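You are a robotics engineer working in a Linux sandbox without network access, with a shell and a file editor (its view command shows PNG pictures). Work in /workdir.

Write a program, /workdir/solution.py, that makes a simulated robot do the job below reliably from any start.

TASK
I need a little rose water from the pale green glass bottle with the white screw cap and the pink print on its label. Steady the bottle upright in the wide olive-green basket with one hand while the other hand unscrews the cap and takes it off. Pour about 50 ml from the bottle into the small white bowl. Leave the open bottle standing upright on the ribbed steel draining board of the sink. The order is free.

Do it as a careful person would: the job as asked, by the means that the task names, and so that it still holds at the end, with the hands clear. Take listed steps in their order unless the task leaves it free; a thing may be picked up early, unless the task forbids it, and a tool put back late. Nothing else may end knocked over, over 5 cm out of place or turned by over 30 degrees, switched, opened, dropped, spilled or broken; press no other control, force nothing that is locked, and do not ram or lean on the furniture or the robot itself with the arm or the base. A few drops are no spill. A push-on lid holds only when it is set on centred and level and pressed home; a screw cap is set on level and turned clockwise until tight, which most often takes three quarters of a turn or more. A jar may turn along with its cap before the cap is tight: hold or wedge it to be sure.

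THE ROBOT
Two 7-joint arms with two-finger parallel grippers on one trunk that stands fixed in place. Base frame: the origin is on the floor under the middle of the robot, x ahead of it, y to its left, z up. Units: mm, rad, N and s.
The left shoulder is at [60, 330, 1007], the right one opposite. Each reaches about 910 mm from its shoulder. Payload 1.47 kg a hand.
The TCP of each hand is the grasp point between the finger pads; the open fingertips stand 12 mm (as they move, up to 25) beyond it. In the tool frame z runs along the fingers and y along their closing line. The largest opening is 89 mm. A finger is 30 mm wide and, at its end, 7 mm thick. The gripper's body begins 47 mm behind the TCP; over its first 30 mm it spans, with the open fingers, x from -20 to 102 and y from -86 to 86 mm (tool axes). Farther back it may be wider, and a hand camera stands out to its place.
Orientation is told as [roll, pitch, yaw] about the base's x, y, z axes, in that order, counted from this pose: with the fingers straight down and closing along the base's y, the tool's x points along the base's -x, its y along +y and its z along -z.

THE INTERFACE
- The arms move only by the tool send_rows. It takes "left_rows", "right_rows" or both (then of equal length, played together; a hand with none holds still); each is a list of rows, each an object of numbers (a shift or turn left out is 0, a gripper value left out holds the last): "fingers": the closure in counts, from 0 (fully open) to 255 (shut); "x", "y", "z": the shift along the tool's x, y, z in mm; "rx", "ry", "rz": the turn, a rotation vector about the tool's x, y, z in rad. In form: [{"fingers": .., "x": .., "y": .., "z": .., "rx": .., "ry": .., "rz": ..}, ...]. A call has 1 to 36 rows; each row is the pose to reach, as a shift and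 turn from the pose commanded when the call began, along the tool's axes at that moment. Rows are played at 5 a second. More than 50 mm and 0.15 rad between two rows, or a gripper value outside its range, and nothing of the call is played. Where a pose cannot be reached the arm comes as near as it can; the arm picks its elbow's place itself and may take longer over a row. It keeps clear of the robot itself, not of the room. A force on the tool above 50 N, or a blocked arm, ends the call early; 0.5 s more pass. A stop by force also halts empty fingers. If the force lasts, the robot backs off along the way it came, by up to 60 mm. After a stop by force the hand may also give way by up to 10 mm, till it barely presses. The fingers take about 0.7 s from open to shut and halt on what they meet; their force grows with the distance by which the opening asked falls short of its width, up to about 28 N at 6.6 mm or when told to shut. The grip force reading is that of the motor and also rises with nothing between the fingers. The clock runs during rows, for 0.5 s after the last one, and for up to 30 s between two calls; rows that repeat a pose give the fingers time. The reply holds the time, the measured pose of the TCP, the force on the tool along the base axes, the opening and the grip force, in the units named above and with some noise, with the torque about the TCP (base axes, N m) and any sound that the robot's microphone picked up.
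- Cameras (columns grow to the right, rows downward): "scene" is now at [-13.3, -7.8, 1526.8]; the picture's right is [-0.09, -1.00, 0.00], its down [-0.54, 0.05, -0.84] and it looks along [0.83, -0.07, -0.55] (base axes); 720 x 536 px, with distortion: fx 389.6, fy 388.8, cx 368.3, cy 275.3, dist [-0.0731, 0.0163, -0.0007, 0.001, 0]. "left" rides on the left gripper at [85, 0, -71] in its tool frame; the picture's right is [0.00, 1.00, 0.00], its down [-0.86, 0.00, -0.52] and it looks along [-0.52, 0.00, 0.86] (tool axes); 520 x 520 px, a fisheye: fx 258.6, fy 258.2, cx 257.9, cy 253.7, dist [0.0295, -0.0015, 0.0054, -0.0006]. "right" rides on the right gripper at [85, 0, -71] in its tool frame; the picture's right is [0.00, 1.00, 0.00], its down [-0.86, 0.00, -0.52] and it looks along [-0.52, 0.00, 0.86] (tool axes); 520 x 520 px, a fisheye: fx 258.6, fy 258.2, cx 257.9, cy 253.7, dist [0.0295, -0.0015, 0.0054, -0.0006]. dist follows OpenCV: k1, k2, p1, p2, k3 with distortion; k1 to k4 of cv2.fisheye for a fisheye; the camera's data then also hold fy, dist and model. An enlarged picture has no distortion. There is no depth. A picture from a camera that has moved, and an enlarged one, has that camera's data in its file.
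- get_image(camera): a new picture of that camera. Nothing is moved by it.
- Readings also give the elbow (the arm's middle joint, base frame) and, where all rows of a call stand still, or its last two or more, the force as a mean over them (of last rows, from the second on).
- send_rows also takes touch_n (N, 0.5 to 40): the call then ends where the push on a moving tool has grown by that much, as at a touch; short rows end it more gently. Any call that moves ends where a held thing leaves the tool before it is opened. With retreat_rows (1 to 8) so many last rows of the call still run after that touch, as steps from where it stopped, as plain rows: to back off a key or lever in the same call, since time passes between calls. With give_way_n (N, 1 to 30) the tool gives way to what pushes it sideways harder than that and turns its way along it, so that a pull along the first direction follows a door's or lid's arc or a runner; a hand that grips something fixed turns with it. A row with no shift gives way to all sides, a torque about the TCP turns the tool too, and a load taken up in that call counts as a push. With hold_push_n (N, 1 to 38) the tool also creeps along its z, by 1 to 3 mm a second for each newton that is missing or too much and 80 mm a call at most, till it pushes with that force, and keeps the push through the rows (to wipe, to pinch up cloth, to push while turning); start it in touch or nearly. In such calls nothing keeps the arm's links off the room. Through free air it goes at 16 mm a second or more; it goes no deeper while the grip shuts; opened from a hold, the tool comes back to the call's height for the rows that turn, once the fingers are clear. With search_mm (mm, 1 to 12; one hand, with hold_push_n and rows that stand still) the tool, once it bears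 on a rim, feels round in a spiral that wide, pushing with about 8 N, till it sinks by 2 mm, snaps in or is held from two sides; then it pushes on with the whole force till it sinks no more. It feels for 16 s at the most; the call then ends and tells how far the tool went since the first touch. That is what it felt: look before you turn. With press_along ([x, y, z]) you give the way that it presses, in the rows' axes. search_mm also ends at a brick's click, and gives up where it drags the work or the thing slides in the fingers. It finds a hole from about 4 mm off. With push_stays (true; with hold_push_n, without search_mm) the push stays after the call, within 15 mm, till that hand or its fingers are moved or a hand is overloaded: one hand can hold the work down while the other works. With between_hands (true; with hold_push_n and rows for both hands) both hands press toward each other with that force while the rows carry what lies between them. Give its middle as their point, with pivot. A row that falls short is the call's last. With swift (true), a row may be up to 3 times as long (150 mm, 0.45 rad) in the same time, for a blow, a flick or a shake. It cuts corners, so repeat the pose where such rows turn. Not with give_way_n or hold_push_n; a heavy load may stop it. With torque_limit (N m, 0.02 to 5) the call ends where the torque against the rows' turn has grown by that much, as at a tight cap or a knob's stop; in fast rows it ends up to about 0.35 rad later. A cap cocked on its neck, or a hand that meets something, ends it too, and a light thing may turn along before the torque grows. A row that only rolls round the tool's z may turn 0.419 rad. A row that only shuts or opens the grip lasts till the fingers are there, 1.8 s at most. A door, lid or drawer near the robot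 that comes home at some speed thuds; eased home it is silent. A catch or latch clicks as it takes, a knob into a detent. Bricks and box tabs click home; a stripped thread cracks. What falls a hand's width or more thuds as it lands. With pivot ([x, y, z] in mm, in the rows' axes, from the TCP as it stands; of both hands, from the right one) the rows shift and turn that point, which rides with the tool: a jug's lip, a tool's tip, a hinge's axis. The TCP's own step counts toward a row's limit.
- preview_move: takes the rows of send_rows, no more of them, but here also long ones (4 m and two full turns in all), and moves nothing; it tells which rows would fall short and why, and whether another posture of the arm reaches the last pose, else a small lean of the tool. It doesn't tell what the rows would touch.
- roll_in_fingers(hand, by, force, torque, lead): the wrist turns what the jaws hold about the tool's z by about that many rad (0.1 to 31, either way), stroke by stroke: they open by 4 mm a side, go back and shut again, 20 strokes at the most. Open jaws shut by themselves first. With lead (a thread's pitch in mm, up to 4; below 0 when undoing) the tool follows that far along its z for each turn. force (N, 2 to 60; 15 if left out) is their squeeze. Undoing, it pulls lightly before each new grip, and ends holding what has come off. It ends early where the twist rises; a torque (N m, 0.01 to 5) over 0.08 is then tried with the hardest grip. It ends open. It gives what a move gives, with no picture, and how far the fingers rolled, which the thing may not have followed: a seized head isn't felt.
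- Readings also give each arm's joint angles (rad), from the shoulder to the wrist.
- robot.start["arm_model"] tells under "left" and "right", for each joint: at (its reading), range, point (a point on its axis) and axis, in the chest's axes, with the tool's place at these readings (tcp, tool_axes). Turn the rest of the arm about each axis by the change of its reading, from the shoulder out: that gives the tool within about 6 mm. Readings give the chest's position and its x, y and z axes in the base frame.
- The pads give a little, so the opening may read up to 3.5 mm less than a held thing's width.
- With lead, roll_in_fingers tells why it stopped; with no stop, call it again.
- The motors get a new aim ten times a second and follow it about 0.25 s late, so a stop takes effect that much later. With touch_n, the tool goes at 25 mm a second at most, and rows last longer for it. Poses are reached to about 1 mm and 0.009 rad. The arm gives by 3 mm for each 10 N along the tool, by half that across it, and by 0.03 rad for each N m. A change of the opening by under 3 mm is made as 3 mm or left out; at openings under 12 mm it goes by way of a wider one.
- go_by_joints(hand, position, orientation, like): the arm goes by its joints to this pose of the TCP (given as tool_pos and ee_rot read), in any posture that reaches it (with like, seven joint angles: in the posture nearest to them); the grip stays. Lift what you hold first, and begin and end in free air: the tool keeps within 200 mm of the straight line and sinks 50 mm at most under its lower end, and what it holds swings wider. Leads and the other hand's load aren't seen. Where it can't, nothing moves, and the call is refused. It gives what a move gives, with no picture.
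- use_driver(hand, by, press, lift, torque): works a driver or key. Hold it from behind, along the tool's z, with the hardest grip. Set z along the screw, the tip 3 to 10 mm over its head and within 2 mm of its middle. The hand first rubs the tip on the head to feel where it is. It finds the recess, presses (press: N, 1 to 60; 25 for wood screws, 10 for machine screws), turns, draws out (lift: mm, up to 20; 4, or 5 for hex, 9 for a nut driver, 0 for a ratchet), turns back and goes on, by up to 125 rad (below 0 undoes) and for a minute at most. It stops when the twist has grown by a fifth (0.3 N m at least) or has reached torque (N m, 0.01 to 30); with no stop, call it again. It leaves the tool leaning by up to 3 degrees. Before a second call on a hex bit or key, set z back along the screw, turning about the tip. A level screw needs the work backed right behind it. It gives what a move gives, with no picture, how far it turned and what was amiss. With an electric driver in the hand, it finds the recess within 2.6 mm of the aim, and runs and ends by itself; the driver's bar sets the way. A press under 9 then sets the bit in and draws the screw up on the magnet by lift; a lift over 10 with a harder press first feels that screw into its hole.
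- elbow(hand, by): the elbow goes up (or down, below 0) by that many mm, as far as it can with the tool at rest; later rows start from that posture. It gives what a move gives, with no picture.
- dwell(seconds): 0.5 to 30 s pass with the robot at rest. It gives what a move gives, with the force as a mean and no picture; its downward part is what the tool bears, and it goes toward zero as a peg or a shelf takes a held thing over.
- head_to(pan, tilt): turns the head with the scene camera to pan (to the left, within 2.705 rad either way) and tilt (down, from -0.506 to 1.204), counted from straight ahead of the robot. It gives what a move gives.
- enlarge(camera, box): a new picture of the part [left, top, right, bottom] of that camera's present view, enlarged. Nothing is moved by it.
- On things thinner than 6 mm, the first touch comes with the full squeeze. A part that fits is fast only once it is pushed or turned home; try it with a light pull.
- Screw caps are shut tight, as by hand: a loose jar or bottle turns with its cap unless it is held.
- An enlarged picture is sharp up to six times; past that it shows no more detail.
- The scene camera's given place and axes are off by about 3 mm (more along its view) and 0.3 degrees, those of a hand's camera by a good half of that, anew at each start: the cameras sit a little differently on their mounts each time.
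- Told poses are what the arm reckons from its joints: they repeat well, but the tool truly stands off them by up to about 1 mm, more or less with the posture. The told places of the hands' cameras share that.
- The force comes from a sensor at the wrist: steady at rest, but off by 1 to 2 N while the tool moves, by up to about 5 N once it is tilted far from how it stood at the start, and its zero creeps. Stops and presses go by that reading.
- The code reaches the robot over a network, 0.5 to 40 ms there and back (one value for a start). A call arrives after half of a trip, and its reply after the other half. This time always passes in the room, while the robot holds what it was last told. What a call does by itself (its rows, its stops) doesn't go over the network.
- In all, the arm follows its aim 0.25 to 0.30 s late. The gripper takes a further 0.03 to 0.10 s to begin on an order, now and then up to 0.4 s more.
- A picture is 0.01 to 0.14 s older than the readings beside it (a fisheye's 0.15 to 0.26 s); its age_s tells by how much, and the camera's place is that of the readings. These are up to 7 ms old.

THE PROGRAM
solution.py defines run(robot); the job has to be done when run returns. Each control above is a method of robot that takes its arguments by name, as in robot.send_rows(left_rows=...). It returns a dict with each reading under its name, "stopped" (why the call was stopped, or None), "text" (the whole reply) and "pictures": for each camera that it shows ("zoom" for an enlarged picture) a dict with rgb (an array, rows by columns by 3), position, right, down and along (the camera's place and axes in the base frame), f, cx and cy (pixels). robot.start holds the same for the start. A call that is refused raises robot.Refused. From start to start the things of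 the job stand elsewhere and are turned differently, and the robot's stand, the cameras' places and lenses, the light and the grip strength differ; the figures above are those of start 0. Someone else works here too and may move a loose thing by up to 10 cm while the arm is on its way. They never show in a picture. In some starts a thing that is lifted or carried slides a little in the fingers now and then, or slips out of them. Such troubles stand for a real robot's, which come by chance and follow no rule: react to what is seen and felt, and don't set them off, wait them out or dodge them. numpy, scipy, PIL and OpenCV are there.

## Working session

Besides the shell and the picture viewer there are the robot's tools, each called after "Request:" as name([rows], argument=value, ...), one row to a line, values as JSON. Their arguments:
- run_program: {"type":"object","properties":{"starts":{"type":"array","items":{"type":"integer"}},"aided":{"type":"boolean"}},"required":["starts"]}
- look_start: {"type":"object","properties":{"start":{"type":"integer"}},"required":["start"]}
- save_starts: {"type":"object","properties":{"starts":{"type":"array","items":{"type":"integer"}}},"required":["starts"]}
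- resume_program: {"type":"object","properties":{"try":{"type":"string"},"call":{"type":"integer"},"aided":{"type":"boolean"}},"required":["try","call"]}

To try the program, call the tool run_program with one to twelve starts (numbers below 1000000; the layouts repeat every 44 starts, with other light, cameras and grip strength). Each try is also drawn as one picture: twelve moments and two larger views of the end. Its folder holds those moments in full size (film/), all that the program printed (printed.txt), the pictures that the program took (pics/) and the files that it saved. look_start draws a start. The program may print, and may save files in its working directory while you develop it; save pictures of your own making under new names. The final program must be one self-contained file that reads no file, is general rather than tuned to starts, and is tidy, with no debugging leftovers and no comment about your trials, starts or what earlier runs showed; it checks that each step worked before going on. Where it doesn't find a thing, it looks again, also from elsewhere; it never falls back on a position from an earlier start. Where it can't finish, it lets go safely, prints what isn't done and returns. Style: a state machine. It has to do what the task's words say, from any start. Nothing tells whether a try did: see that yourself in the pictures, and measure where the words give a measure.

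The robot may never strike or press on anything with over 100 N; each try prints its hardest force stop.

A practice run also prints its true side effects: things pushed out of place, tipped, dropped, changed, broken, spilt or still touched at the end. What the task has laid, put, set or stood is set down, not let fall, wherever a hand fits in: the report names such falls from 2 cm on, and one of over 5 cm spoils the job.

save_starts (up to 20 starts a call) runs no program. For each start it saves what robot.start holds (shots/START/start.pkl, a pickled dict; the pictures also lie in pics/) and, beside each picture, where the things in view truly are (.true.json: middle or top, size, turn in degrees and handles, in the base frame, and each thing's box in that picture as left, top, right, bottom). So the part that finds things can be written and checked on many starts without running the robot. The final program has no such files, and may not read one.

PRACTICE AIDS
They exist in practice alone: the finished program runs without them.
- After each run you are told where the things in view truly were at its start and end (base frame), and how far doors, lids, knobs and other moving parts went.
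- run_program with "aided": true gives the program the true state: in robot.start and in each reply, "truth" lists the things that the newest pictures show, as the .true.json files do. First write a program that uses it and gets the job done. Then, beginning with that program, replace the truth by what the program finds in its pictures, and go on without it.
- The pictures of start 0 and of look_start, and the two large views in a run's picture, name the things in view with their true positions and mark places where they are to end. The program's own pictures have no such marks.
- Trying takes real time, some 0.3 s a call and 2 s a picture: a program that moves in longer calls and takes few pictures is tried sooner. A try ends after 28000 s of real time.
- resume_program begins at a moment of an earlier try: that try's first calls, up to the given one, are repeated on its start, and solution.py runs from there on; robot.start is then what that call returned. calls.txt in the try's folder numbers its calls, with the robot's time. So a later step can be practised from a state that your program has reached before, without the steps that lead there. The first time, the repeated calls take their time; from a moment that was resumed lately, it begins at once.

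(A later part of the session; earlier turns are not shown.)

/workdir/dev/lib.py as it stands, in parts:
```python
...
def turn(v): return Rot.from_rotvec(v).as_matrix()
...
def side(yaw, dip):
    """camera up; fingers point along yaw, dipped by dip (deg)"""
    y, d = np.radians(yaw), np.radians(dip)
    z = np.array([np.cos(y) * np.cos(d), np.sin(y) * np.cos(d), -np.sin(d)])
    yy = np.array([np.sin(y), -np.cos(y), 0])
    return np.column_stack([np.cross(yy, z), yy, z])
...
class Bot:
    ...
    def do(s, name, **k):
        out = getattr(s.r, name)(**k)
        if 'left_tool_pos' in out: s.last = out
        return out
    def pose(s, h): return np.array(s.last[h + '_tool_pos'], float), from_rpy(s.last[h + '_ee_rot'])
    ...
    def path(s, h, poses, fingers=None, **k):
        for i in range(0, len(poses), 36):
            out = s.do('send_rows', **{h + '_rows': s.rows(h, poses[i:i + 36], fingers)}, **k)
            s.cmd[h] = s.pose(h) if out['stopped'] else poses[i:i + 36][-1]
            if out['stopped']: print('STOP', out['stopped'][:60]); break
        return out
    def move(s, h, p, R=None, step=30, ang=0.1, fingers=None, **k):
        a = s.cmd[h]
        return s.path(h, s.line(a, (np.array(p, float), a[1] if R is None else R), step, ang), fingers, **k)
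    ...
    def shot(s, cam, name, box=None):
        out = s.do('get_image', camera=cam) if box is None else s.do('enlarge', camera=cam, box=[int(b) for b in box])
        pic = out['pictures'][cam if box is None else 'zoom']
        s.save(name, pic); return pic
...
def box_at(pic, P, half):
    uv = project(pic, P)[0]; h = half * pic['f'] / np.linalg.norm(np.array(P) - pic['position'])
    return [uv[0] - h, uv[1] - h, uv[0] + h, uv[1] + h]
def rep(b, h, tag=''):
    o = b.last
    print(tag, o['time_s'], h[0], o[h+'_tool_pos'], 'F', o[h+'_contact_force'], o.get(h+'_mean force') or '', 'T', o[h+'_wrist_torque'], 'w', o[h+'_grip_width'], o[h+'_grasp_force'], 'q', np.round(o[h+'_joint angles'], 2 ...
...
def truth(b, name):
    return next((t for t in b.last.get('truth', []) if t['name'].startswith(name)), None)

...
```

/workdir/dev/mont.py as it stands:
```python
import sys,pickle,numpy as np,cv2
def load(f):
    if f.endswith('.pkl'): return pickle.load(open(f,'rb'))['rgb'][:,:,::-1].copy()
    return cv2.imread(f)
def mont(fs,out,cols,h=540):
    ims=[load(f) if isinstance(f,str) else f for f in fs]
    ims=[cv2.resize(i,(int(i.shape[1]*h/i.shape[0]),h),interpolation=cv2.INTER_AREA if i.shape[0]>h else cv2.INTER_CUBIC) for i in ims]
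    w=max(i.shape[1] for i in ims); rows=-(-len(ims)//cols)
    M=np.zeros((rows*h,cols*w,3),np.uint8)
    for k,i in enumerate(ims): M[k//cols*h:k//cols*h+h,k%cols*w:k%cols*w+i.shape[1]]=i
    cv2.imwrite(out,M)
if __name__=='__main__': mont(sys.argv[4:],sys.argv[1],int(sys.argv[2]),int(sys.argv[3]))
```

```bash
cd /workdir/runs/008_start0; cut -c1-110 printed.txt | head -36; ls *.pkl; python3 ../../dev/mont.py ../../pics/a.png 4 400 scene.pkl right.pkl z70.pkl z92.pkl z93.pkl z94.pkl zend.pkl send.pkl
```

```text
lifted 84.1 [0.41, 0.6, -8.72] [0.03, 0.11, -0.11] [758.8, -58.1, 1106.8] 66.8 []
lifted 86.7 [0.44, 0.61, -8.74] [0.03, 0.12, -0.13] [758.9, -58.1, 1106.8] 66.8 []
 89.4 l [721.7, 268.9, 1093.8] F [0.5, -0.1, -7.8]  T [0.0, 0.22, -0.01] w 66.8 27.6 q [-0.13, 0.26, 0.39, 2.1
upright 91.9 [0.45, 0.33, -8.31] [-0.01, 0.18, -0.04] [721.8, 268.8, 1093.3] 66.8 []
 96.5 l [648.7, 372.4, 962.3] F [-0.3, 0.4, -8.4]  T [-0.23, 0.02, -0.02] w 66.8 27.5 q [0.25, 0.44, 0.06, 1.8
 99.8 r [699.0, 37.1, 1105.6] F [0.7, -0.8, 0.4]  T [0.0, -0.03, 0.13] w 31.2 28.0 q [-2.4, -0.71, 2.37, 1.38,
at70 102.4 [0.32, 0.11, -8.45] [-0.24, 0.04, 0.02] [649.3, 372.9, 962.5] 66.8 []
at70 104.9 [0.33, 0.12, -8.44] [-0.25, 0.05, 0.02] [649.3, 372.9, 962.5] 66.8 []
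at70 107.4 [0.32, 0.1, -8.44] [-0.23, 0.03, 0.02] [649.3, 372.9, 962.5] 66.8 []
at70 109.9 [0.33, 0.08, -8.45] [-0.24, 0.03, 0.02] [649.3, 372.9, 962.5] 66.8 []
at70 112.5 [0.35, 0.08, -8.45] [-0.25, 0.04, 0.02] [649.3, 372.9, 962.5] 66.8 []
at70 115.0 [0.35, 0.09, -8.46] [-0.23, 0.02, 0.02] [649.3, 372.9, 962.5] 66.8 []
th72 117.3 [0.28, 0.12, -8.6] [-0.23, 0.02, 0.0] [648.8, 373.5, 961.9] 66.8 []
th72 118.8 [0.29, 0.12, -8.6] [-0.22, 0.0, 0.0] [648.9, 373.5, 961.9] 66.8 []
th73 121.1 [0.34, -0.05, -8.62] [-0.21, 0.02, 0.04] [648.0, 374.0, 963.9] 66.8 []
th73 122.6 [0.34, -0.04, -8.63] [-0.22, 0.02, 0.03] [648.0, 374.0, 963.9] 66.8 []
th74 124.9 [0.35, -0.03, -8.41] [-0.22, 0.02, 0.02] [647.5, 374.6, 966.6] 66.8 []
th74 126.4 [0.33, -0.04, -8.44] [-0.23, 0.03, 0.02] [647.5, 374.6, 966.5] 66.8 []
th75 128.7 [0.4, 0.08, -8.57] [-0.24, 0.02, 0.01] [647.1, 374.9, 968.5] 66.8 []
th75 130.2 [0.41, 0.09, -8.57] [-0.23, 0.03, 0.02] [647.1, 374.9, 968.5] 66.8 []
th76 132.4 [0.37, 0.02, -8.58] [-0.2, 0.01, 0.03] [647.3, 375.8, 971.1] 66.8 []
th76 133.9 [0.37, 0.0, -8.59] [-0.22, 0.02, 0.04] [647.3, 375.8, 971.1] 66.8 []
th77 136.2 [0.29, 0.08, -8.5] [-0.24, 0.01, -0.01] [646.9, 376.3, 973.0] 66.8 []
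th77 137.8 [0.25, 0.13, -8.53] [-0.22, 0.01, 0.0] [646.9, 376.3, 972.9] 66.8 []
th78 140.0 [0.18, 0.12, -8.54] [-0.23, 0.0, 0.0] [646.2, 376.3, 975.0] 66.8 []
th78 141.5 [0.16, 0.14, -8.53] [-0.24, 0.01, 0.0] [646.2, 376.3, 975.0] 66.8 []
th79 143.9 [0.31, 0.24, -8.48] [-0.24, 0.02, 0.01] [646.1, 376.7, 977.5] 66.8 []
th79 145.5 [0.3, 0.26, -8.47] [-0.24, 0.02, 0.0] [646.1, 376.7, 977.5] 66.8 []
th80 147.9 [0.26, 0.2, -8.46] [-0.24, 0.03, 0.01] [646.3, 377.2, 979.8] 66.8 []
th80 149.4 [0.26, 0.21, -8.47] [-0.25, 0.04, 0.01] [646.3, 377.2, 979.8] 66.8 []
th81 151.7 [0.31, 0.03, -8.38] [-0.22, 0.04, 0.03] [646.3, 377.5, 982.2] 66.8 []
th81 153.2 [0.31, 0.04, -8.4] [-0.22, 0.03, 0.02] [646.3, 377.4, 982.2] 66.8 []
th82 155.4 [0.14, 0.13, -8.52] [-0.24, 0.01, -0.01] [645.5, 377.4, 984.2] 66.8 []
th82 156.9 [0.15, 0.11, -8.52] [-0.23, 0.01, -0.01] [645.5, 377.4, 984.2] 66.8 []
th83 159.2 [0.34, 0.16, -8.44] [-0.22, 0.04, 0.02] [645.3, 378.1, 986.6] 66.8 []
th83 160.8 [0.33, 0.16, -8.43] [-0.22, 0.03, 0.01] [645.2, 378.1, 986.5] 66.8 []
l80.pkl
right.pkl
s70.pkl
s80.pkl
scene.pkl
send.pkl
z70.pkl
z72.pkl
z74.pkl
z76.pkl
z78.pkl
z80.pkl
z82.pkl
z84.pkl
z86.pkl
z88.pkl
z90.pkl
z92.pkl
z94.pkl
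zend.pklTraceback (most recent call last):
  File "/workdir/runs/008_start0/../../dev/mont.py", line 12, in <module>
    if __name__=='__main__': mont(sys.argv[4:],sys.argv[1],int(sys.argv[2]),int(sys.argv[3]))
                             ~~~~^^^^^^^^^^^^^^^^^^^^^^^^^^^^^^^^^^^^^^^^^^^^^^^^^^^^^^^^^^^^
  File "/workdir/runs/008_start0/../../dev/mont.py", line 6, in mont
    ims=[load(f) if isinstance(f,str) else f for f in fs]
         ~~~~^^^
  File "/workdir/runs/008_start0/../../dev/mont.py", line 3, in load
    if f.endswith('.pkl'): return pickle.load(open(f,'rb'))['rgb'][:,:,::-1].copy()
                                              ~~~~^^^^^^^^
FileNotFoundError: [Errno 2] No such file or directory: 'z93.pkl'
```

View /workdir/pics/a.png

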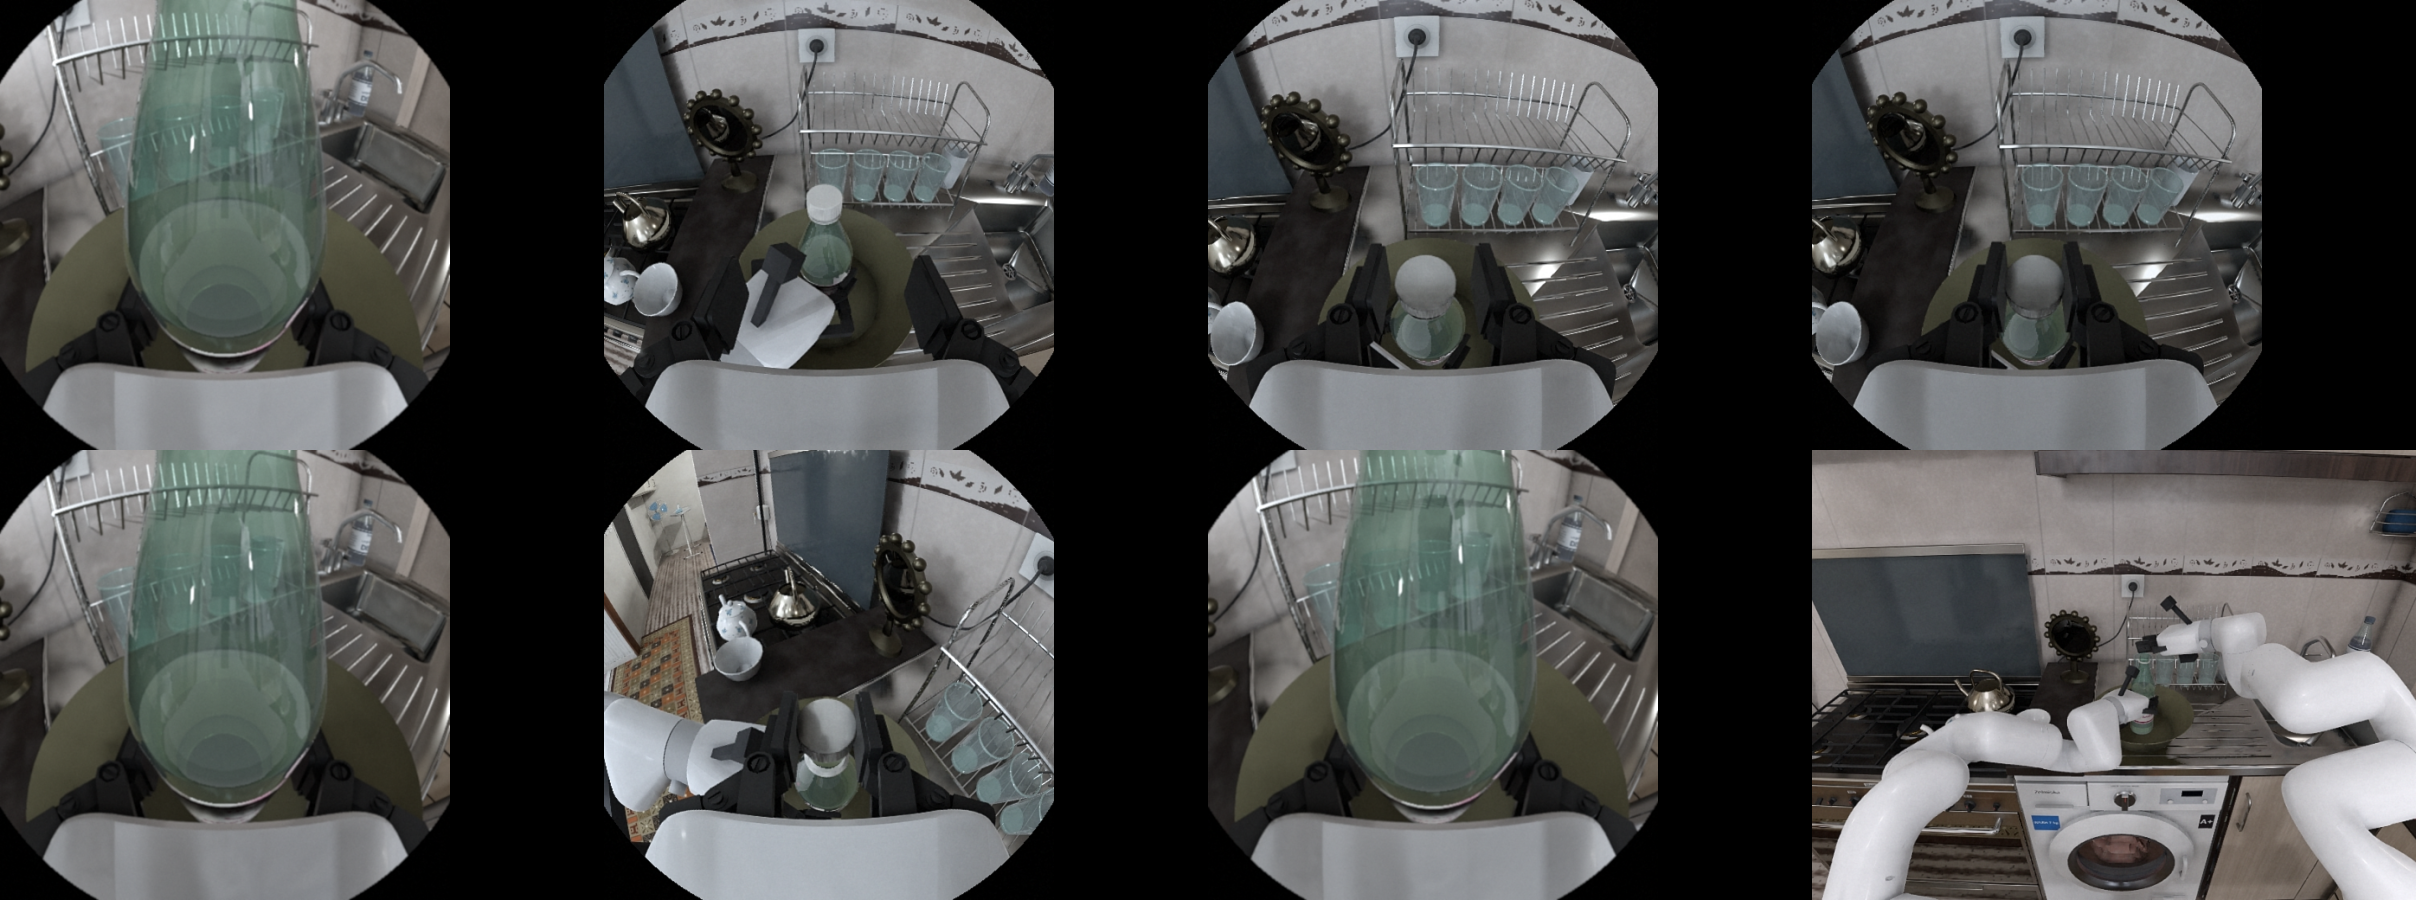

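```bash
cd /workdir/runs/008_start0; python3 ../../dev/mont.py ../../pics/a.png 4 400 scene.pkl right.pkl z70.pkl z92.pkl s80.pkl z94.pkl zend.pkl send.pkl
```

```text
(no output)
```

View /workdir/pics/a.png

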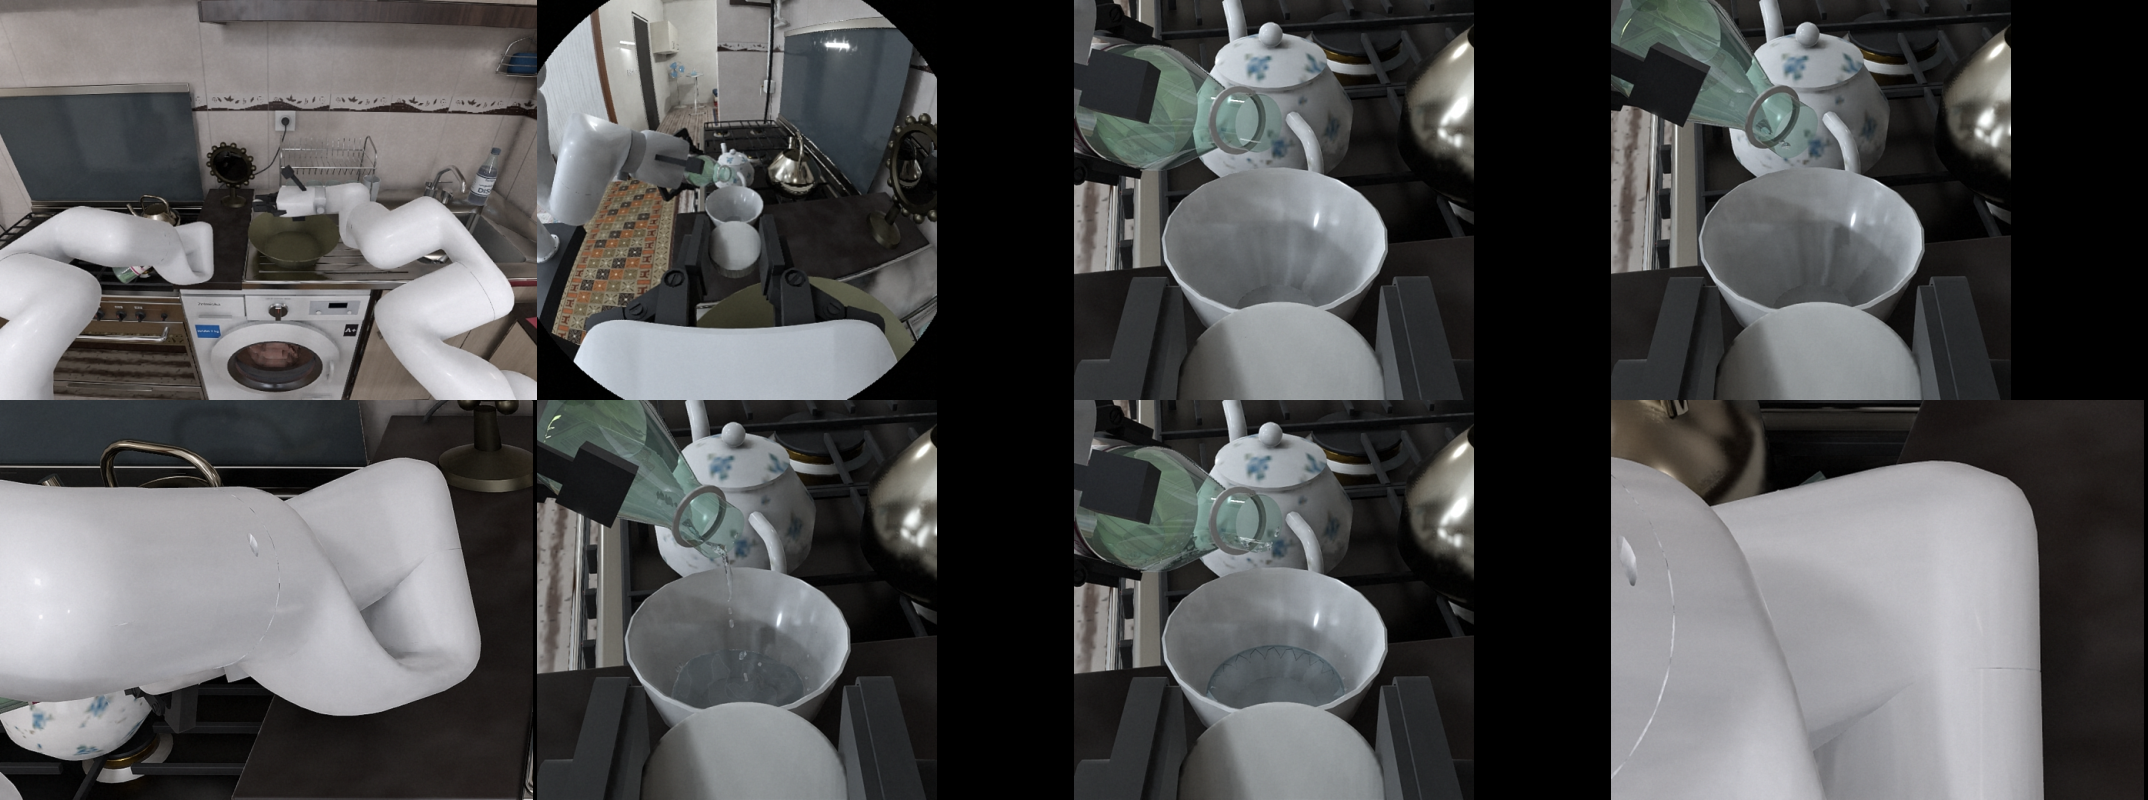

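```bash
cd /workdir; grep -n . runs/008_start0/calls.txt | sed -n '60,86p' | tr '\n' ';'; cat > dev/e5.py <<'E'
def run(robot):
    b = Bot(robot)
    W = np.array([727, 260, 951.])
    R0 = side(-35, 14); lip = R0.T @ (np.array([761, -60, 1142]) - [759.0, -58.6, 1007.4])
    def pour(th, z=1005, psi=0, phi=-55):
        d = np.array([np.cos(np.radians(phi)), np.sin(np.radians(phi)), 0])
        R = turn(np.radians(th) * np.cross(Z, d)) @ side(psi, 14)
        return np.array([W[0], W[1], z]) - 10 * d - R @ lip, R
    def fz(sec=0.5):
        o = b.do('dwell', seconds=sec); return o['left_mean force'][2]
    b.move('left', *pour(80))
    print('still .5', [fz() for i in range(16)])
    out = []
    for i in range(10):
        b.move('left', *pour(82)); a = fz(); b.move('left', *pour(80)); out.append((a, fz()))
    print('82/80', out)
    out = []
    for i in range(10):
        b.move('left', *pour(80, 1005 + 0.1 * (i % 2 + 1))); out.append((fz(), b.last['left_tool_pos']))
    print('tiny', out)
    out = []
    for i in range(10):
        o = b.path('left', [pour(80, 1005 + 2 * (i % 2))] * 4); out.append((o['time_s'], o['left_mean force'][2], fz()))
    print('rows4', out)
    out = []
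    for i in range(8):
        o = b.do('send_rows', left_rows=[{}]); out.append((o['time_s'], o.get('left_mean force', [0, 0, 0])[2]))
    print('zero rows', out)
    print('creep', [fz(9.5) for i in range(16)])
    for th, n in ((91, 3), (92, 8), (93, 20), (94, 20), (95, 12)):
        b.move('left', *pour(th)); t = b.last['time_s']
        print(th, t, np.degrees(np.arccos((b.pose('left')[1] @ R0.T @ Z)[2])).round(2), [fz() for i in range(n)], b.last['time_s'])
    b.move('left', *pour(85))
    print('after', [fz() for i in range(4)])
E
cat dev/lib.py dev/e5.py > solution.py
```

```text
60:60 75.6 s send_rows;61:61 75.6 s get_image;62:62 75.6 s get_image;63:63 75.7 s get_image;64:64 76.8 s send_rows;65:65 80.3 s send_rows;66:66 81.6 s send_rows;67:67 84.1 s dwell;68:68 86.7 s dwell;69:69 89.4 s send_rows;70:70 91.9 s dwell;71:71 96.5 s send_rows;72:72 99.8 s send_rows;73:73 99.8 s get_image;74:74 99.8 s get_image;75:75 102.4 s dwell;76:76 104.9 s dwell;77:77 107.4 s dwell;78:78 109.9 s dwell;79:79 112.5 s dwell;80:80 112.5 s enlarge;81:81 112.5 s enlarge;82:82 115.0 s dwell;83:83 115.8 s send_rows;84:84 117.3 s dwell;85:85 118.8 s dwell;86:86 118.8 s enlarge;
```

Request:
resume_program(try="runs/008_start0", call=82)

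```text
start 0: the program ran to its end; ended at 448 s after 194 calls; force stops 0; side effects: bottle rose water tipped; bottle rose water is still touched; bottle rose water/cap is still touched; picture: runs/009_start0/film.png
truly, at the start (base frame, mm): bottle of rose water middle [760.0, -60.0, 1018.0], turned -90.0 degrees; white bowl middle [727.0, 260.0, 920.0], turned 134.0 degrees; draining board top [740.0, -200.0, 890.0], turned -90.0 degrees; lid middle [760.0, -60.0, 1137.0], turned -90.0 degrees
truly, at the end (base frame, mm): bottle of rose water middle [642.0, 378.0, 994.0], turned -24.0 degrees; white bowl middle [727.0, 260.0, 920.0], turned 134.0 degrees; draining board top [740.0, -200.0, 890.0], turned -90.0 degrees; lid middle [701.0, 48.0, 1098.0], turned -125.0 degrees; teapot lid middle [755.0, 493.0, 927.0], turned -90.0 degrees; china teapot middle [754.0, 498.0, 868.0], turned 100.0 degrees; herb basket middle [760.0, -60.0, 929.0], turned -90.0 degrees; detergent drawer middle [667.0, 194.0, 763.0], slid to 0.0 (shut 0.0, open 160.0); minute timer middle [626.0, 385.0, 690.0], turned to 0.0 degrees (shut 0.0, open 300.0); back right burner knob middle [626.0, 470.0, 690.0], turned to 0.0 degrees (shut 0.0, open 160.0); steel kettle middle [952.0, 499.0, 905.0], turned 75.0 degrees; front right burner knob middle [626.0, 540.0, 690.0], turned to 0.0 degrees (shut 0.0, open 160.0); tumbler middle [999.0, -74.0, 963.0], turned -40.0 degrees; programme dial middle [596.0, -10.0, 765.0], turned to 0.0 degrees (shut 0.0, open 120.0); tumbler middle [999.0, -152.0, 963.0], turned -26.0 degrees; front left burner knob middle [626.0, 620.0, 690.0], turned to 0.0 degrees (shut 0.0, open 160.0)
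truly, parts that move: programme dial turns from 0 (shut) to 120 (open) degrees: 0 at the start, 0 to 0 on the way, 0 at the end; washer power key slides from 0 (shut) to 3 (open) mm: -0 at the start, -0 to -0 on the way, -0 at the end; washer start key slides from 0 (shut) to 3 (open) mm: -0 at the start, -0 to -0 on the way, -0 at the end; detergent drawer slides from 0 (shut) to 160 (open) mm: 0 at the start, 0 to 0 on the way, 0 at the end; minute timer turns from 0 (shut) to 300 (open) degrees: 0 at the start, 0 to 0 on the way, 0 at the end; back right burner knob turns from 0 (shut) to 160 (open) degrees: 0 at the start, 0 to 0 on the way, 0 at the end; front right burner knob turns from 0 (shut) to 160 (open) degrees: 0 at the start, 0 to 0 on the way, 0 at the end; front left burner knob turns from 0 (shut) to 160 (open) degrees: 0 at the start, 0 to 0 on the way, 0 at the end
still .5 [-8.51, -8.51, -8.51, -8.52, -8.51, -8.52, -8.52, -8.51, -8.53, -8.53, -8.54, -8.53, -8.55, -8.54, -8.55, -8.53]
82/80 [(-8.48, -8.6), (-8.57, -8.6), (-8.54, -8.37), (-8.48, -8.51), (-8.47, -8.52), (-8.55, -8.54), (-8.58, -8.48), (-8.47, -8.41), (-8.55, -8.44), (-8.43, -8.65)]
tiny [(-8.67, [644.1, 375.6, 982.5]), (-8.67, [644.1, 375.6, 982.5]), (-8.67, [644.1, 375.6, 982.5]), (-8.64, [644.1, 375.6, 982.5]), (-8.63, [644.1, 375.6, 982.5]), (-8.65, [644.1, 375.6, 982.5]), (-8.65, [644.1, 375.6, 982.5]), (-8.64, [644.1, 375.6, 982.5]), (-8.63, [644.1, 375.6, 982.5]), (-8.63, [644.1, 375.6, 982.5])]
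rows4 [(186.8, -8.61, -8.62), (189.1, -8.48, -8.51), (191.5, -8.52, -8.53), (193.8, -8.54, -8.55), (196.2, -8.42, -8.39), (198.5, -8.31, -8.37), (200.9, -8.47, -8.49), (203.2, -8.45, -8.43), (205.6, -8.38, -8.38), (207.9, -8.44, -8.44)]
zero rows [(209.7, -8.46), (210.4, -8.46), (211.2, -8.47), (211.9, -8.48), (212.6, -8.47), (213.4, -8.49), (214.1, -8.48), (214.8, -8.48)]
creep [-8.47, -8.48, -8.49, -8.47, -8.46, -8.43, -8.39, -8.37, -8.37, -8.4, -8.39, -8.42, -8.43, -8.45, -8.48, -8.49]
91 376.0 91.01 [-8.52, -8.52, -8.52] 379.1
92 379.8 91.92 [-8.5, -8.49, -8.47, -8.48, -8.47, -8.46, -8.45, -8.45] 387.9
93 388.7 93.14 [-8.43, -8.44, -8.43, -8.42, -8.42, -8.43, -8.43, -8.42, -8.43, -8.4, -8.4, -8.42, -8.41, -8.41, -8.41, -8.42, -8.4, -8.39, -8.39, -8.37] 409.0
94 409.7 93.83 [-8.38, -8.45, -8.44, -8.46, -8.45, -8.43, -8.45, -8.46, -8.45, -8.45, -8.45, -8.46, -8.47, -8.48, -8.48, -8.46, -8.44, -8.45, -8.47, -8.47] 430.1
95 430.8 95.14 [-8.5, -8.49, -8.48, -8.49, -8.49, -8.5, -8.5, -8.48, -8.49, -8.48, -8.5, -8.5] 443.0
after [-8.49, -8.51, -8.51, -8.5]
```

```bash
cd /workdir; cat > dev/e6.py <<'E'
def run(robot):
    b = Bot(robot)
    W = np.array([727, 260, 951.])
    R0 = side(-35, 14); lip = R0.T @ (np.array([761, -60, 1142]) - [759.0, -58.6, 1007.4])
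    def pour(th, z=1005, psi=0, phi=-55):
        d = np.array([np.cos(np.radians(phi)), np.sin(np.radians(phi)), 0])
        R = turn(np.radians(th) * np.cross(Z, d)) @ side(psi, 14)
        return np.array([W[0], W[1], z]) - 10 * d - R @ lip, R
    b.shot('right', 'r0'); print(b.last['time_s'], truth(b, 'bottle')); b.shot('left', 'l0')
    b.move('left', *pour(80))
    for i in range(6):
        b.shot('right', 'r%d' % (i + 1)); print(b.last['time_s'], truth(b, 'bottle'), b.last['left_wrist_torque'])
        b.do('dwell', seconds=20)
    b.shot('left', 'l1')
E
cat dev/lib.py dev/e6.py > solution.py
```

```text
(no output)
```

Request:
resume_program(try="runs/008_start0", call=82, aided=true)

```text
start 0: the program ran to its end; ended at 239 s after 16 calls; force stops 0; side effects: bottle rose water tipped; bottle rose water is still touched; bottle rose water/cap is still touched; picture: runs/010_start0/film.png
truly, at the start (base frame, mm): bottle of rose water middle [760.0, -60.0, 1018.0], turned -90.0 degrees; white bowl middle [727.0, 260.0, 920.0], turned 134.0 degrees; draining board top [740.0, -200.0, 890.0], turned -90.0 degrees; lid middle [760.0, -60.0, 1137.0], turned -90.0 degrees
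truly, at the end (base frame, mm): bottle of rose water middle [645.0, 376.0, 982.0], turned -17.0 degrees; white bowl middle [727.0, 260.0, 920.0], turned 134.0 degrees; draining board top [740.0, -200.0, 890.0], turned -90.0 degrees; lid middle [701.0, 48.0, 1098.0], turned -125.0 degrees; teapot lid middle [755.0, 493.0, 927.0], turned -90.0 degrees; china teapot middle [754.0, 498.0, 868.0], turned 100.0 degrees; herb basket middle [760.0, -60.0, 929.0], turned -90.0 degrees; detergent drawer middle [667.0, 194.0, 763.0], slid to 0.0 (shut 0.0, open 160.0); minute timer middle [626.0, 385.0, 690.0], turned to 0.0 degrees (shut 0.0, open 300.0); back right burner knob middle [626.0, 470.0, 690.0], turned to 0.0 degrees (shut 0.0, open 160.0); front right burner knob middle [626.0, 540.0, 690.0], turned to 0.0 degrees (shut 0.0, open 160.0); steel kettle middle [952.0, 499.0, 905.0], turned 75.0 degrees; tumbler middle [999.0, -74.0, 963.0], turned -40.0 degrees; programme dial middle [596.0, -10.0, 765.0], turned to 0.0 degrees (shut 0.0, open 120.0); front left burner knob middle [626.0, 620.0, 690.0], turned to 0.0 degrees (shut 0.0, open 160.0); tumbler middle [999.0, -152.0, 963.0], turned -26.0 degrees
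truly, parts that move: detergent drawer slides from 0 (shut) to 160 (open) mm: 0 at the start, 0 to 0 on the way, 0 at the end; minute timer turns from 0 (shut) to 300 (open) degrees: 0 at the start, 0 to 0 on the way, 0 at the end; back right burner knob turns from 0 (shut) to 160 (open) degrees: 0 at the start, 0 to 0 on the way, 0 at the end; front right burner knob turns from 0 (shut) to 160 (open) degrees: 0 at the start, 0 to 0 on the way, 0 at the end; programme dial turns from 0 (shut) to 120 (open) degrees: 0 at the start, 0 to 0 on the way, 0 at the end; front left burner knob turns from 0 (shut) to 160 (open) degrees: 0 at the start, 0 to 0 on the way, 0 at the end
115.1 {'name': 'bottle of rose water', 'centre': [651.0, 372.0, 962.0], 'size': [68.0, 68.0, 248.0], 'yaw': -32.0, 'tilt': 68, 'foot_top_z': [879.0, 1046.0]}
116.2 {'name': 'bottle of rose water', 'centre': [645.0, 376.0, 982.0], 'size': [68.0, 68.0, 248.0], 'yaw': -17.0, 'tilt': 78, 'foot_top_z': [918.0, 1046.0]} [-0.25, -0.06, 0.06]
136.7 {'name': 'bottle of rose water', 'centre': [645.0, 376.0, 982.0], 'size': [68.0, 68.0, 248.0], 'yaw': -17.0, 'tilt': 78, 'foot_top_z': [917.0, 1046.0]} [-0.29, -0.06, 0.01]
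157.3 {'name': 'bottle of rose water', 'centre': [645.0, 376.0, 982.0], 'size': [68.0, 68.0, 248.0], 'yaw': -17.0, 'tilt': 78, 'foot_top_z': [917.0, 1046.0]} [-0.29, -0.07, 0.01]
177.8 {'name': 'bottle of rose water', 'centre': [645.0, 376.0, 982.0], 'size': [68.0, 68.0, 248.0], 'yaw': -17.0, 'tilt': 78, 'foot_top_z': [917.0, 1046.0]} [-0.28, -0.06, 0.02]
198.3 {'name': 'bottle of rose water', 'centre': [645.0, 376.0, 982.0], 'size': [68.0, 68.0, 248.0], 'yaw': -17.0, 'tilt': 78, 'foot_top_z': [917.0, 1046.0]} [-0.28, -0.06, 0.02]
218.9 {'name': 'bottle of rose water', 'centre': [645.0, 376.0, 982.0], 'size': [68.0, 68.0, 248.0], 'yaw': -17.0, 'tilt': 78, 'foot_top_z': [917.0, 1046.0]} [-0.27, -0.08, 0.01]
```

```bash
cd /workdir; ls runs/009_start0/film runs/008_start0/film; cd runs; python3 ../dev/mont.py ../pics/a.png 3 480 008_start0/l80.pkl 010_start0/l0.pkl 010_start0/l1.pkl 009_start0/film/$(ls 009_start0/film | tail -2 | head -1)  009_start0/film/$(ls 009_start0/film | tail -1) 008_start0/film/$(ls 008_start0/film | tail -2 | head -1)
```

```text
runs/008_start0/film:
00_0s.png
01_19s.png
02_36s.png
03_52s.png
04_69s.png
05_82s.png
06_100s.png
07_115s.png
08_136s.png
09_161s.png
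10_190s.png
11_214s.png

runs/009_start0/film:
00_76s.png
01_92s.png
02_108s.png
03_129s.png
04_153s.png
05_170s.png
06_200s.png
07_225s.png
08_285s.png
09_345s.png
10_385s.png
11_448s.png
```

View /workdir/pics/a.png

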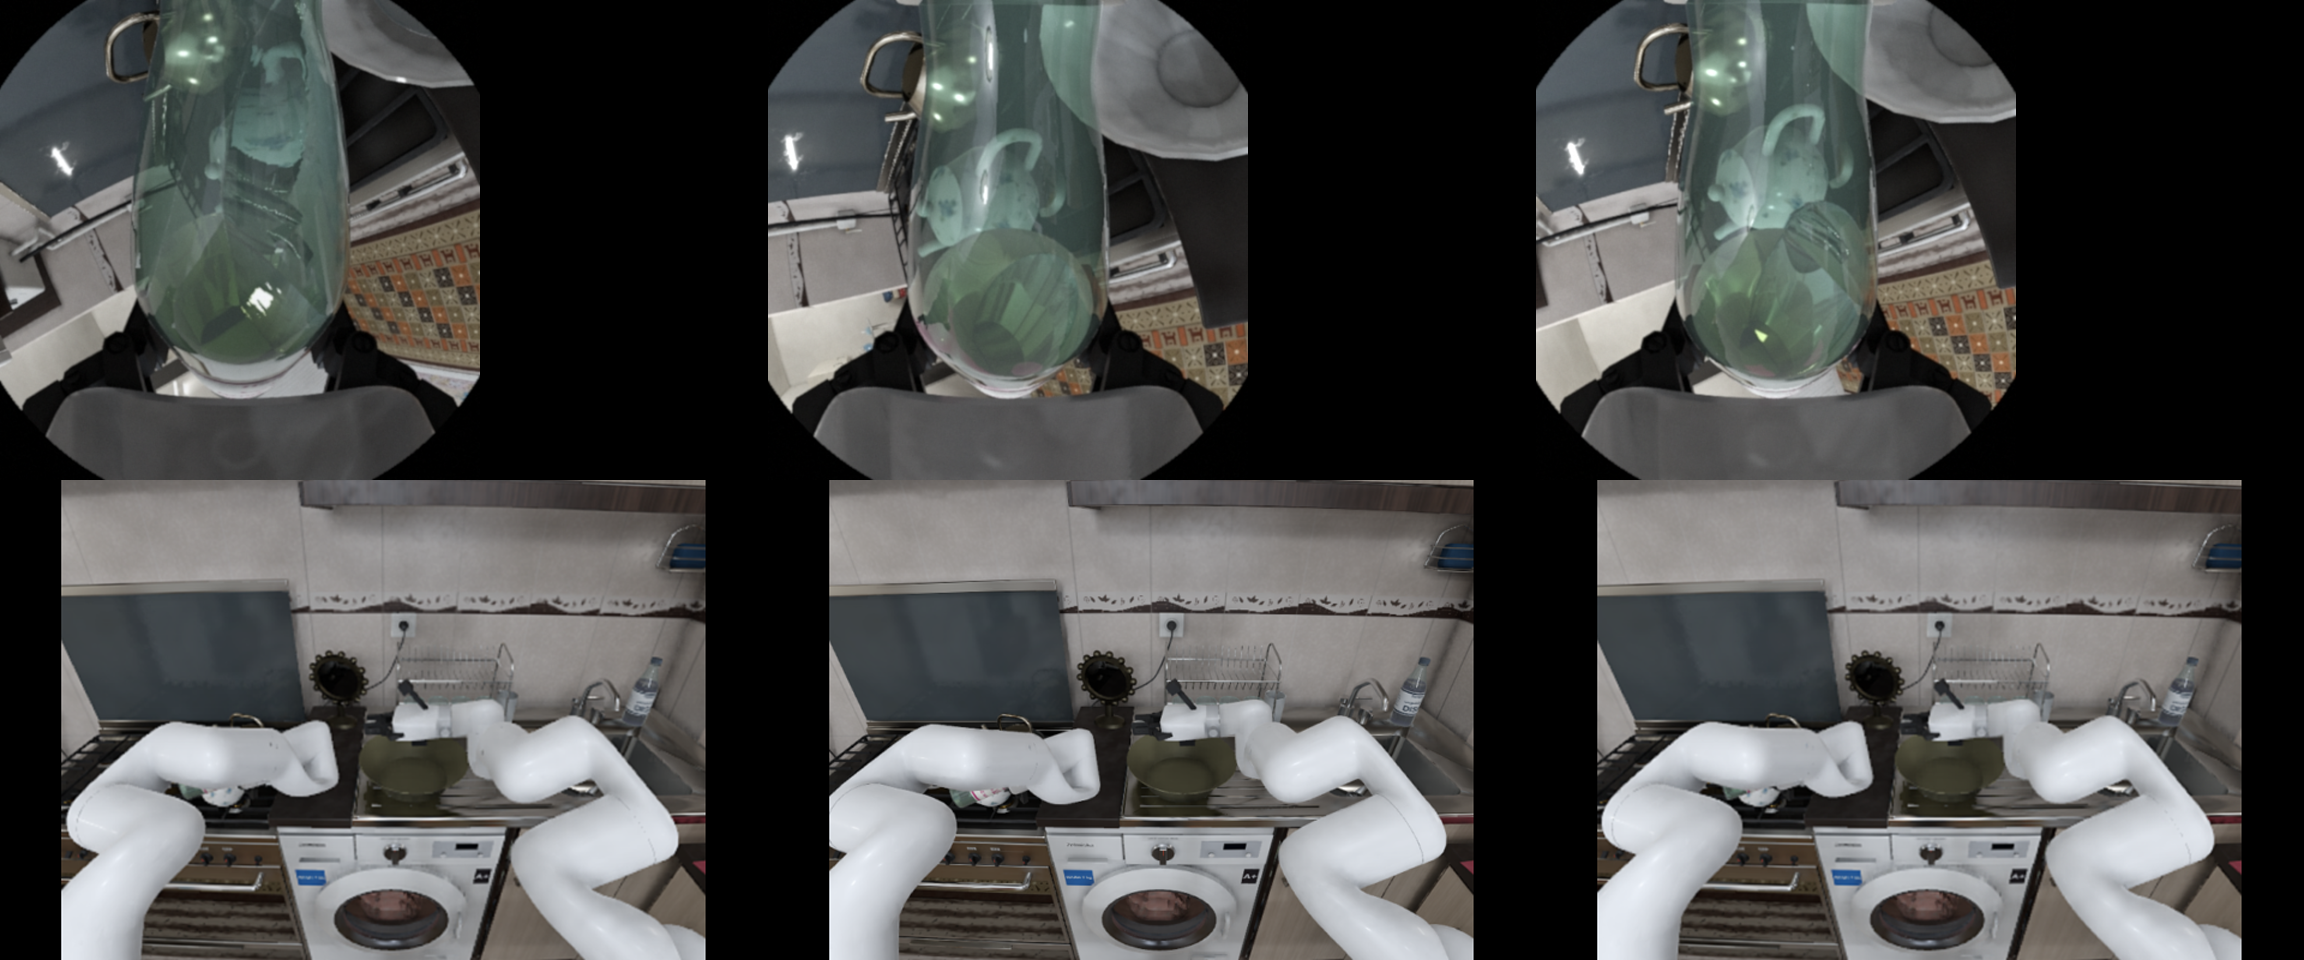

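```bash
cd /workdir; cat > dev/e6.py <<'E'
def run(robot):
    b = Bot(robot)
    W = np.array([727, 260, 951.])
    R0 = side(-35, 14); lip = R0.T @ (np.array([761, -60, 1142]) - [759.0, -58.6, 1007.4])
    def pour(th, z=1005, psi=0, phi=-55):
        d = np.array([np.cos(np.radians(phi)), np.sin(np.radians(phi)), 0])
        R = turn(np.radians(th) * np.cross(Z, d)) @ side(psi, 14)
        return np.array([W[0], W[1], z]) - 10 * d - R @ lip, R
    def fz(sec=0.5):
        o = b.do('dwell', seconds=sec); return o['left_mean force'][2]
    rp = b.shot('right', 'r0')
    f0 = None
    for th in (80, 84, 88, 90, 92, 93, 94, 95, 96, 97, 98, 99, 100, 102, 104, 106):
        b.move('left', *pour(th))
        f = [fz() for i in range(8)]
        if f0 is None: f0 = f[0]
        b.shot('right', 'z%d' % th, box_at(rp, W + [0, 0, 20], 90)); t = truth(b, 'bottle')
        print(th, b.last['time_s'], f, b.last['left_wrist_torque'], b.last['left_tool_pos'], t and (t['centre'], t['tilt'], t['yaw']))
        if f[-1] - f0 > 1.0: break
    b.move('left', *pour(75)); print([fz() for i in range(3)])
    b.shot('right', 'zend', box_at(rp, W + [0, 0, 20], 90)); print(truth(b, 'bottle'), truth(b, 'white'))
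E
cat dev/lib.py dev/e6.py > solution.py
```

```text
(no output)
```

Request:
resume_program(try="runs/008_start0", call=82, aided=true)

```text
start 0: the program ran to its end; ended at 220 s after 116 calls; force stops 0; side effects: bottle rose water tipped; bottle rose water is still touched; bottle rose water/cap is still touched; picture: runs/011_start0/film.png
truly, at the start (base frame, mm): bottle of rose water middle [760.0, -60.0, 1018.0], turned -90.0 degrees; white bowl middle [727.0, 260.0, 920.0], turned 134.0 degrees; draining board top [740.0, -200.0, 890.0], turned -90.0 degrees; lid middle [760.0, -60.0, 1137.0], turned -90.0 degrees
truly, at the end (base frame, mm): bottle of rose water middle [646.0, 374.0, 971.0], turned -26.0 degrees; white bowl middle [727.0, 260.0, 920.0], turned 134.0 degrees; draining board top [740.0, -200.0, 890.0], turned -90.0 degrees; lid middle [701.0, 48.0, 1098.0], turned -125.0 degrees; teapot lid middle [755.0, 493.0, 927.0], turned -90.0 degrees; china teapot middle [754.0, 498.0, 868.0], turned 100.0 degrees; herb basket middle [760.0, -60.0, 929.0], turned -90.0 degrees; detergent drawer middle [667.0, 194.0, 763.0], slid to 0.0 (shut 0.0, open 160.0); minute timer middle [626.0, 385.0, 690.0], turned to 0.0 degrees (shut 0.0, open 300.0); back right burner knob middle [626.0, 470.0, 690.0], turned to 0.0 degrees (shut 0.0, open 160.0); front right burner knob middle [626.0, 540.0, 690.0], turned to 0.0 degrees (shut 0.0, open 160.0); steel kettle middle [952.0, 499.0, 905.0], turned 75.0 degrees; tumbler middle [999.0, -74.0, 963.0], turned -40.0 degrees; programme dial middle [596.0, -10.0, 765.0], turned to 0.0 degrees (shut 0.0, open 120.0); front left burner knob middle [626.0, 620.0, 690.0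], turned to 0.0 degrees (shut 0.0, open 160.0); tumbler middle [999.0, -152.0, 963.0], turned -26.0 degrees
truly, parts that move: detergent drawer slides from 0 (shut) to 160 (open) mm: 0 at the start, 0 to 0 on the way, 0 at the end; minute timer turns from 0 (shut) to 300 (open) degrees: 0 at the start, 0 to 0 on the way, 0 at the end; back right burner knob turns from 0 (shut) to 160 (open) degrees: 0 at the start, 0 to 0 on the way, 0 at the end; front right burner knob turns from 0 (shut) to 160 (open) degrees: 0 at the start, 0 to 0 on the way, 0 at the end; programme dial turns from 0 (shut) to 120 (open) degrees: 0 at the start, 0 to 0 on the way, 0 at the end; front left burner knob turns from 0 (shut) to 160 (open) degrees: 0 at the start, 0 to 0 on the way, 0 at the end; washer power key slides from 0 (shut) to 3 (open) mm: -0 at the start, -0 to -0 on the way, -0 at the end
80 125.1 [-8.46, -8.46, -8.47, -8.46, -8.47, -8.48, -8.46, -8.48] [-0.3, -0.03, 0.02] [643.0, 376.3, 984.0] ([645.0, 376.0, 983.0], 78, -17.0)
84 134.8 [-8.58, -8.59, -8.59, -8.59, -8.58, -8.57, -8.57, -8.57] [-0.28, -0.03, 0.02] [643.3, 377.4, 992.3] ([645.0, 377.0, 992.0], 82, -6.0)
88 143.7 [-8.51, -8.53, -8.52, -8.51, -8.49, -8.47, -8.47, -8.47] [-0.31, -0.02, -0.01] [642.8, 377.9, 1001.2] ([644.0, 378.0, 1000.0], 86, 10.0)
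90 152.7 [-8.35, -8.38, -8.38, -8.39, -8.38, -8.37, -8.38, -8.4] [-0.3, 0.0, 0.0] [642.7, 377.3, 1006.5] ([644.0, 377.0, 1006.0], 88, 19.0)
92 161.8 [-8.47, -8.48, -8.47, -8.47, -8.47, -8.48, -8.48, -8.49] [-0.27, -0.03, 0.02] [642.5, 377.8, 1010.7] ([644.0, 378.0, 1010.0], 90, 32.0)
93 170.7 [-8.42, -8.35, -8.34, -8.33, -8.3, -8.3, -8.3, -8.28] [-0.26, -0.01, 0.02] [642.8, 377.6, 1013.3] ([644.0, 378.0, 1012.0], 91, 38.0)
94 179.6 [-8.36, -8.31, -8.26, -8.25, -8.21, -8.21, -8.21, -8.21] [-0.26, -0.01, 0.03] [643.2, 377.0, 1015.9] ([644.0, 377.0, 1015.0], 92, 42.0)
95 188.5 [-8.12, -8.03, -7.98, -7.92, -7.89, -7.86, -7.83, -7.83] [-0.26, 0.01, 0.01] [643.1, 377.2, 1018.4] ([644.0, 377.0, 1017.0], 93, 49.0)
96 197.4 [-7.97, -7.93, -7.89, -7.83, -7.82, -7.81, -7.78, -7.76] [-0.21, -0.01, 0.04] [642.7, 376.3, 1020.1] ([644.0, 377.0, 1019.0], 94, 54.0)
97 206.4 [-7.67, -7.64, -7.6, -7.58, -7.56, -7.54, -7.52, -7.51] [-0.24, -0.03, 0.0] [643.1, 376.3, 1023.0] ([644.0, 376.0, 1022.0], 95, 59.0)
98 215.4 [-7.29, -7.27, -7.26, -7.26, -7.25, -7.25, -7.25, -7.23] [-0.26, 0.02, 0.02] [643.2, 377.1, 1024.8] ([645.0, 377.0, 1024.0], 95, 61.0)
[-7.34, -7.35, -7.34]
{'name': 'bottle of rose water', 'centre': [646.0, 374.0, 971.0], 'size': [68.0, 68.0, 248.0], 'yaw': -26.0, 'tilt': 73, 'foot_top_z': [895.0, 1046.0]} {'name': 'white bowl', 'centre': [727.0, 260.0, 920.0], 'size': [110.0, 95.0, 61.0], 'yaw': 134.0, 'tilt': 0, 'foot_top_z': [890.0, 951.0]}
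```

```bash
cd /workdir; tail -2 runs/009_start0/calls.txt; tail -2 runs/008_start0/calls.txt; cat > dev/e7.py <<'E'
def run(robot):
    b = Bot(robot)
    rp = b.shot('right', 'r0'); print(b.last['time_s'], truth(b, 'bottle')); rep(b, 'left'); b.shot('left', 'l0')
    R0 = side(-35, 14); a = b.pose('left')[1] @ R0.T @ Z; print('hand tilt', np.degrees(np.arccos(a[2])))
    b.shot('right', 'z0', box_at(rp, [680, 320, 990], 130))
    b.do('dwell', seconds=3); b.shot('right', 'r1'); print(b.last['time_s'], truth(b, 'bottle'))
E
cat dev/lib.py dev/e7.py > solution.py
```

```text
275 447.0 s dwell
276 448.0 s dwell
171 214.1 s enlarge
172 214.1 s enlarge
```

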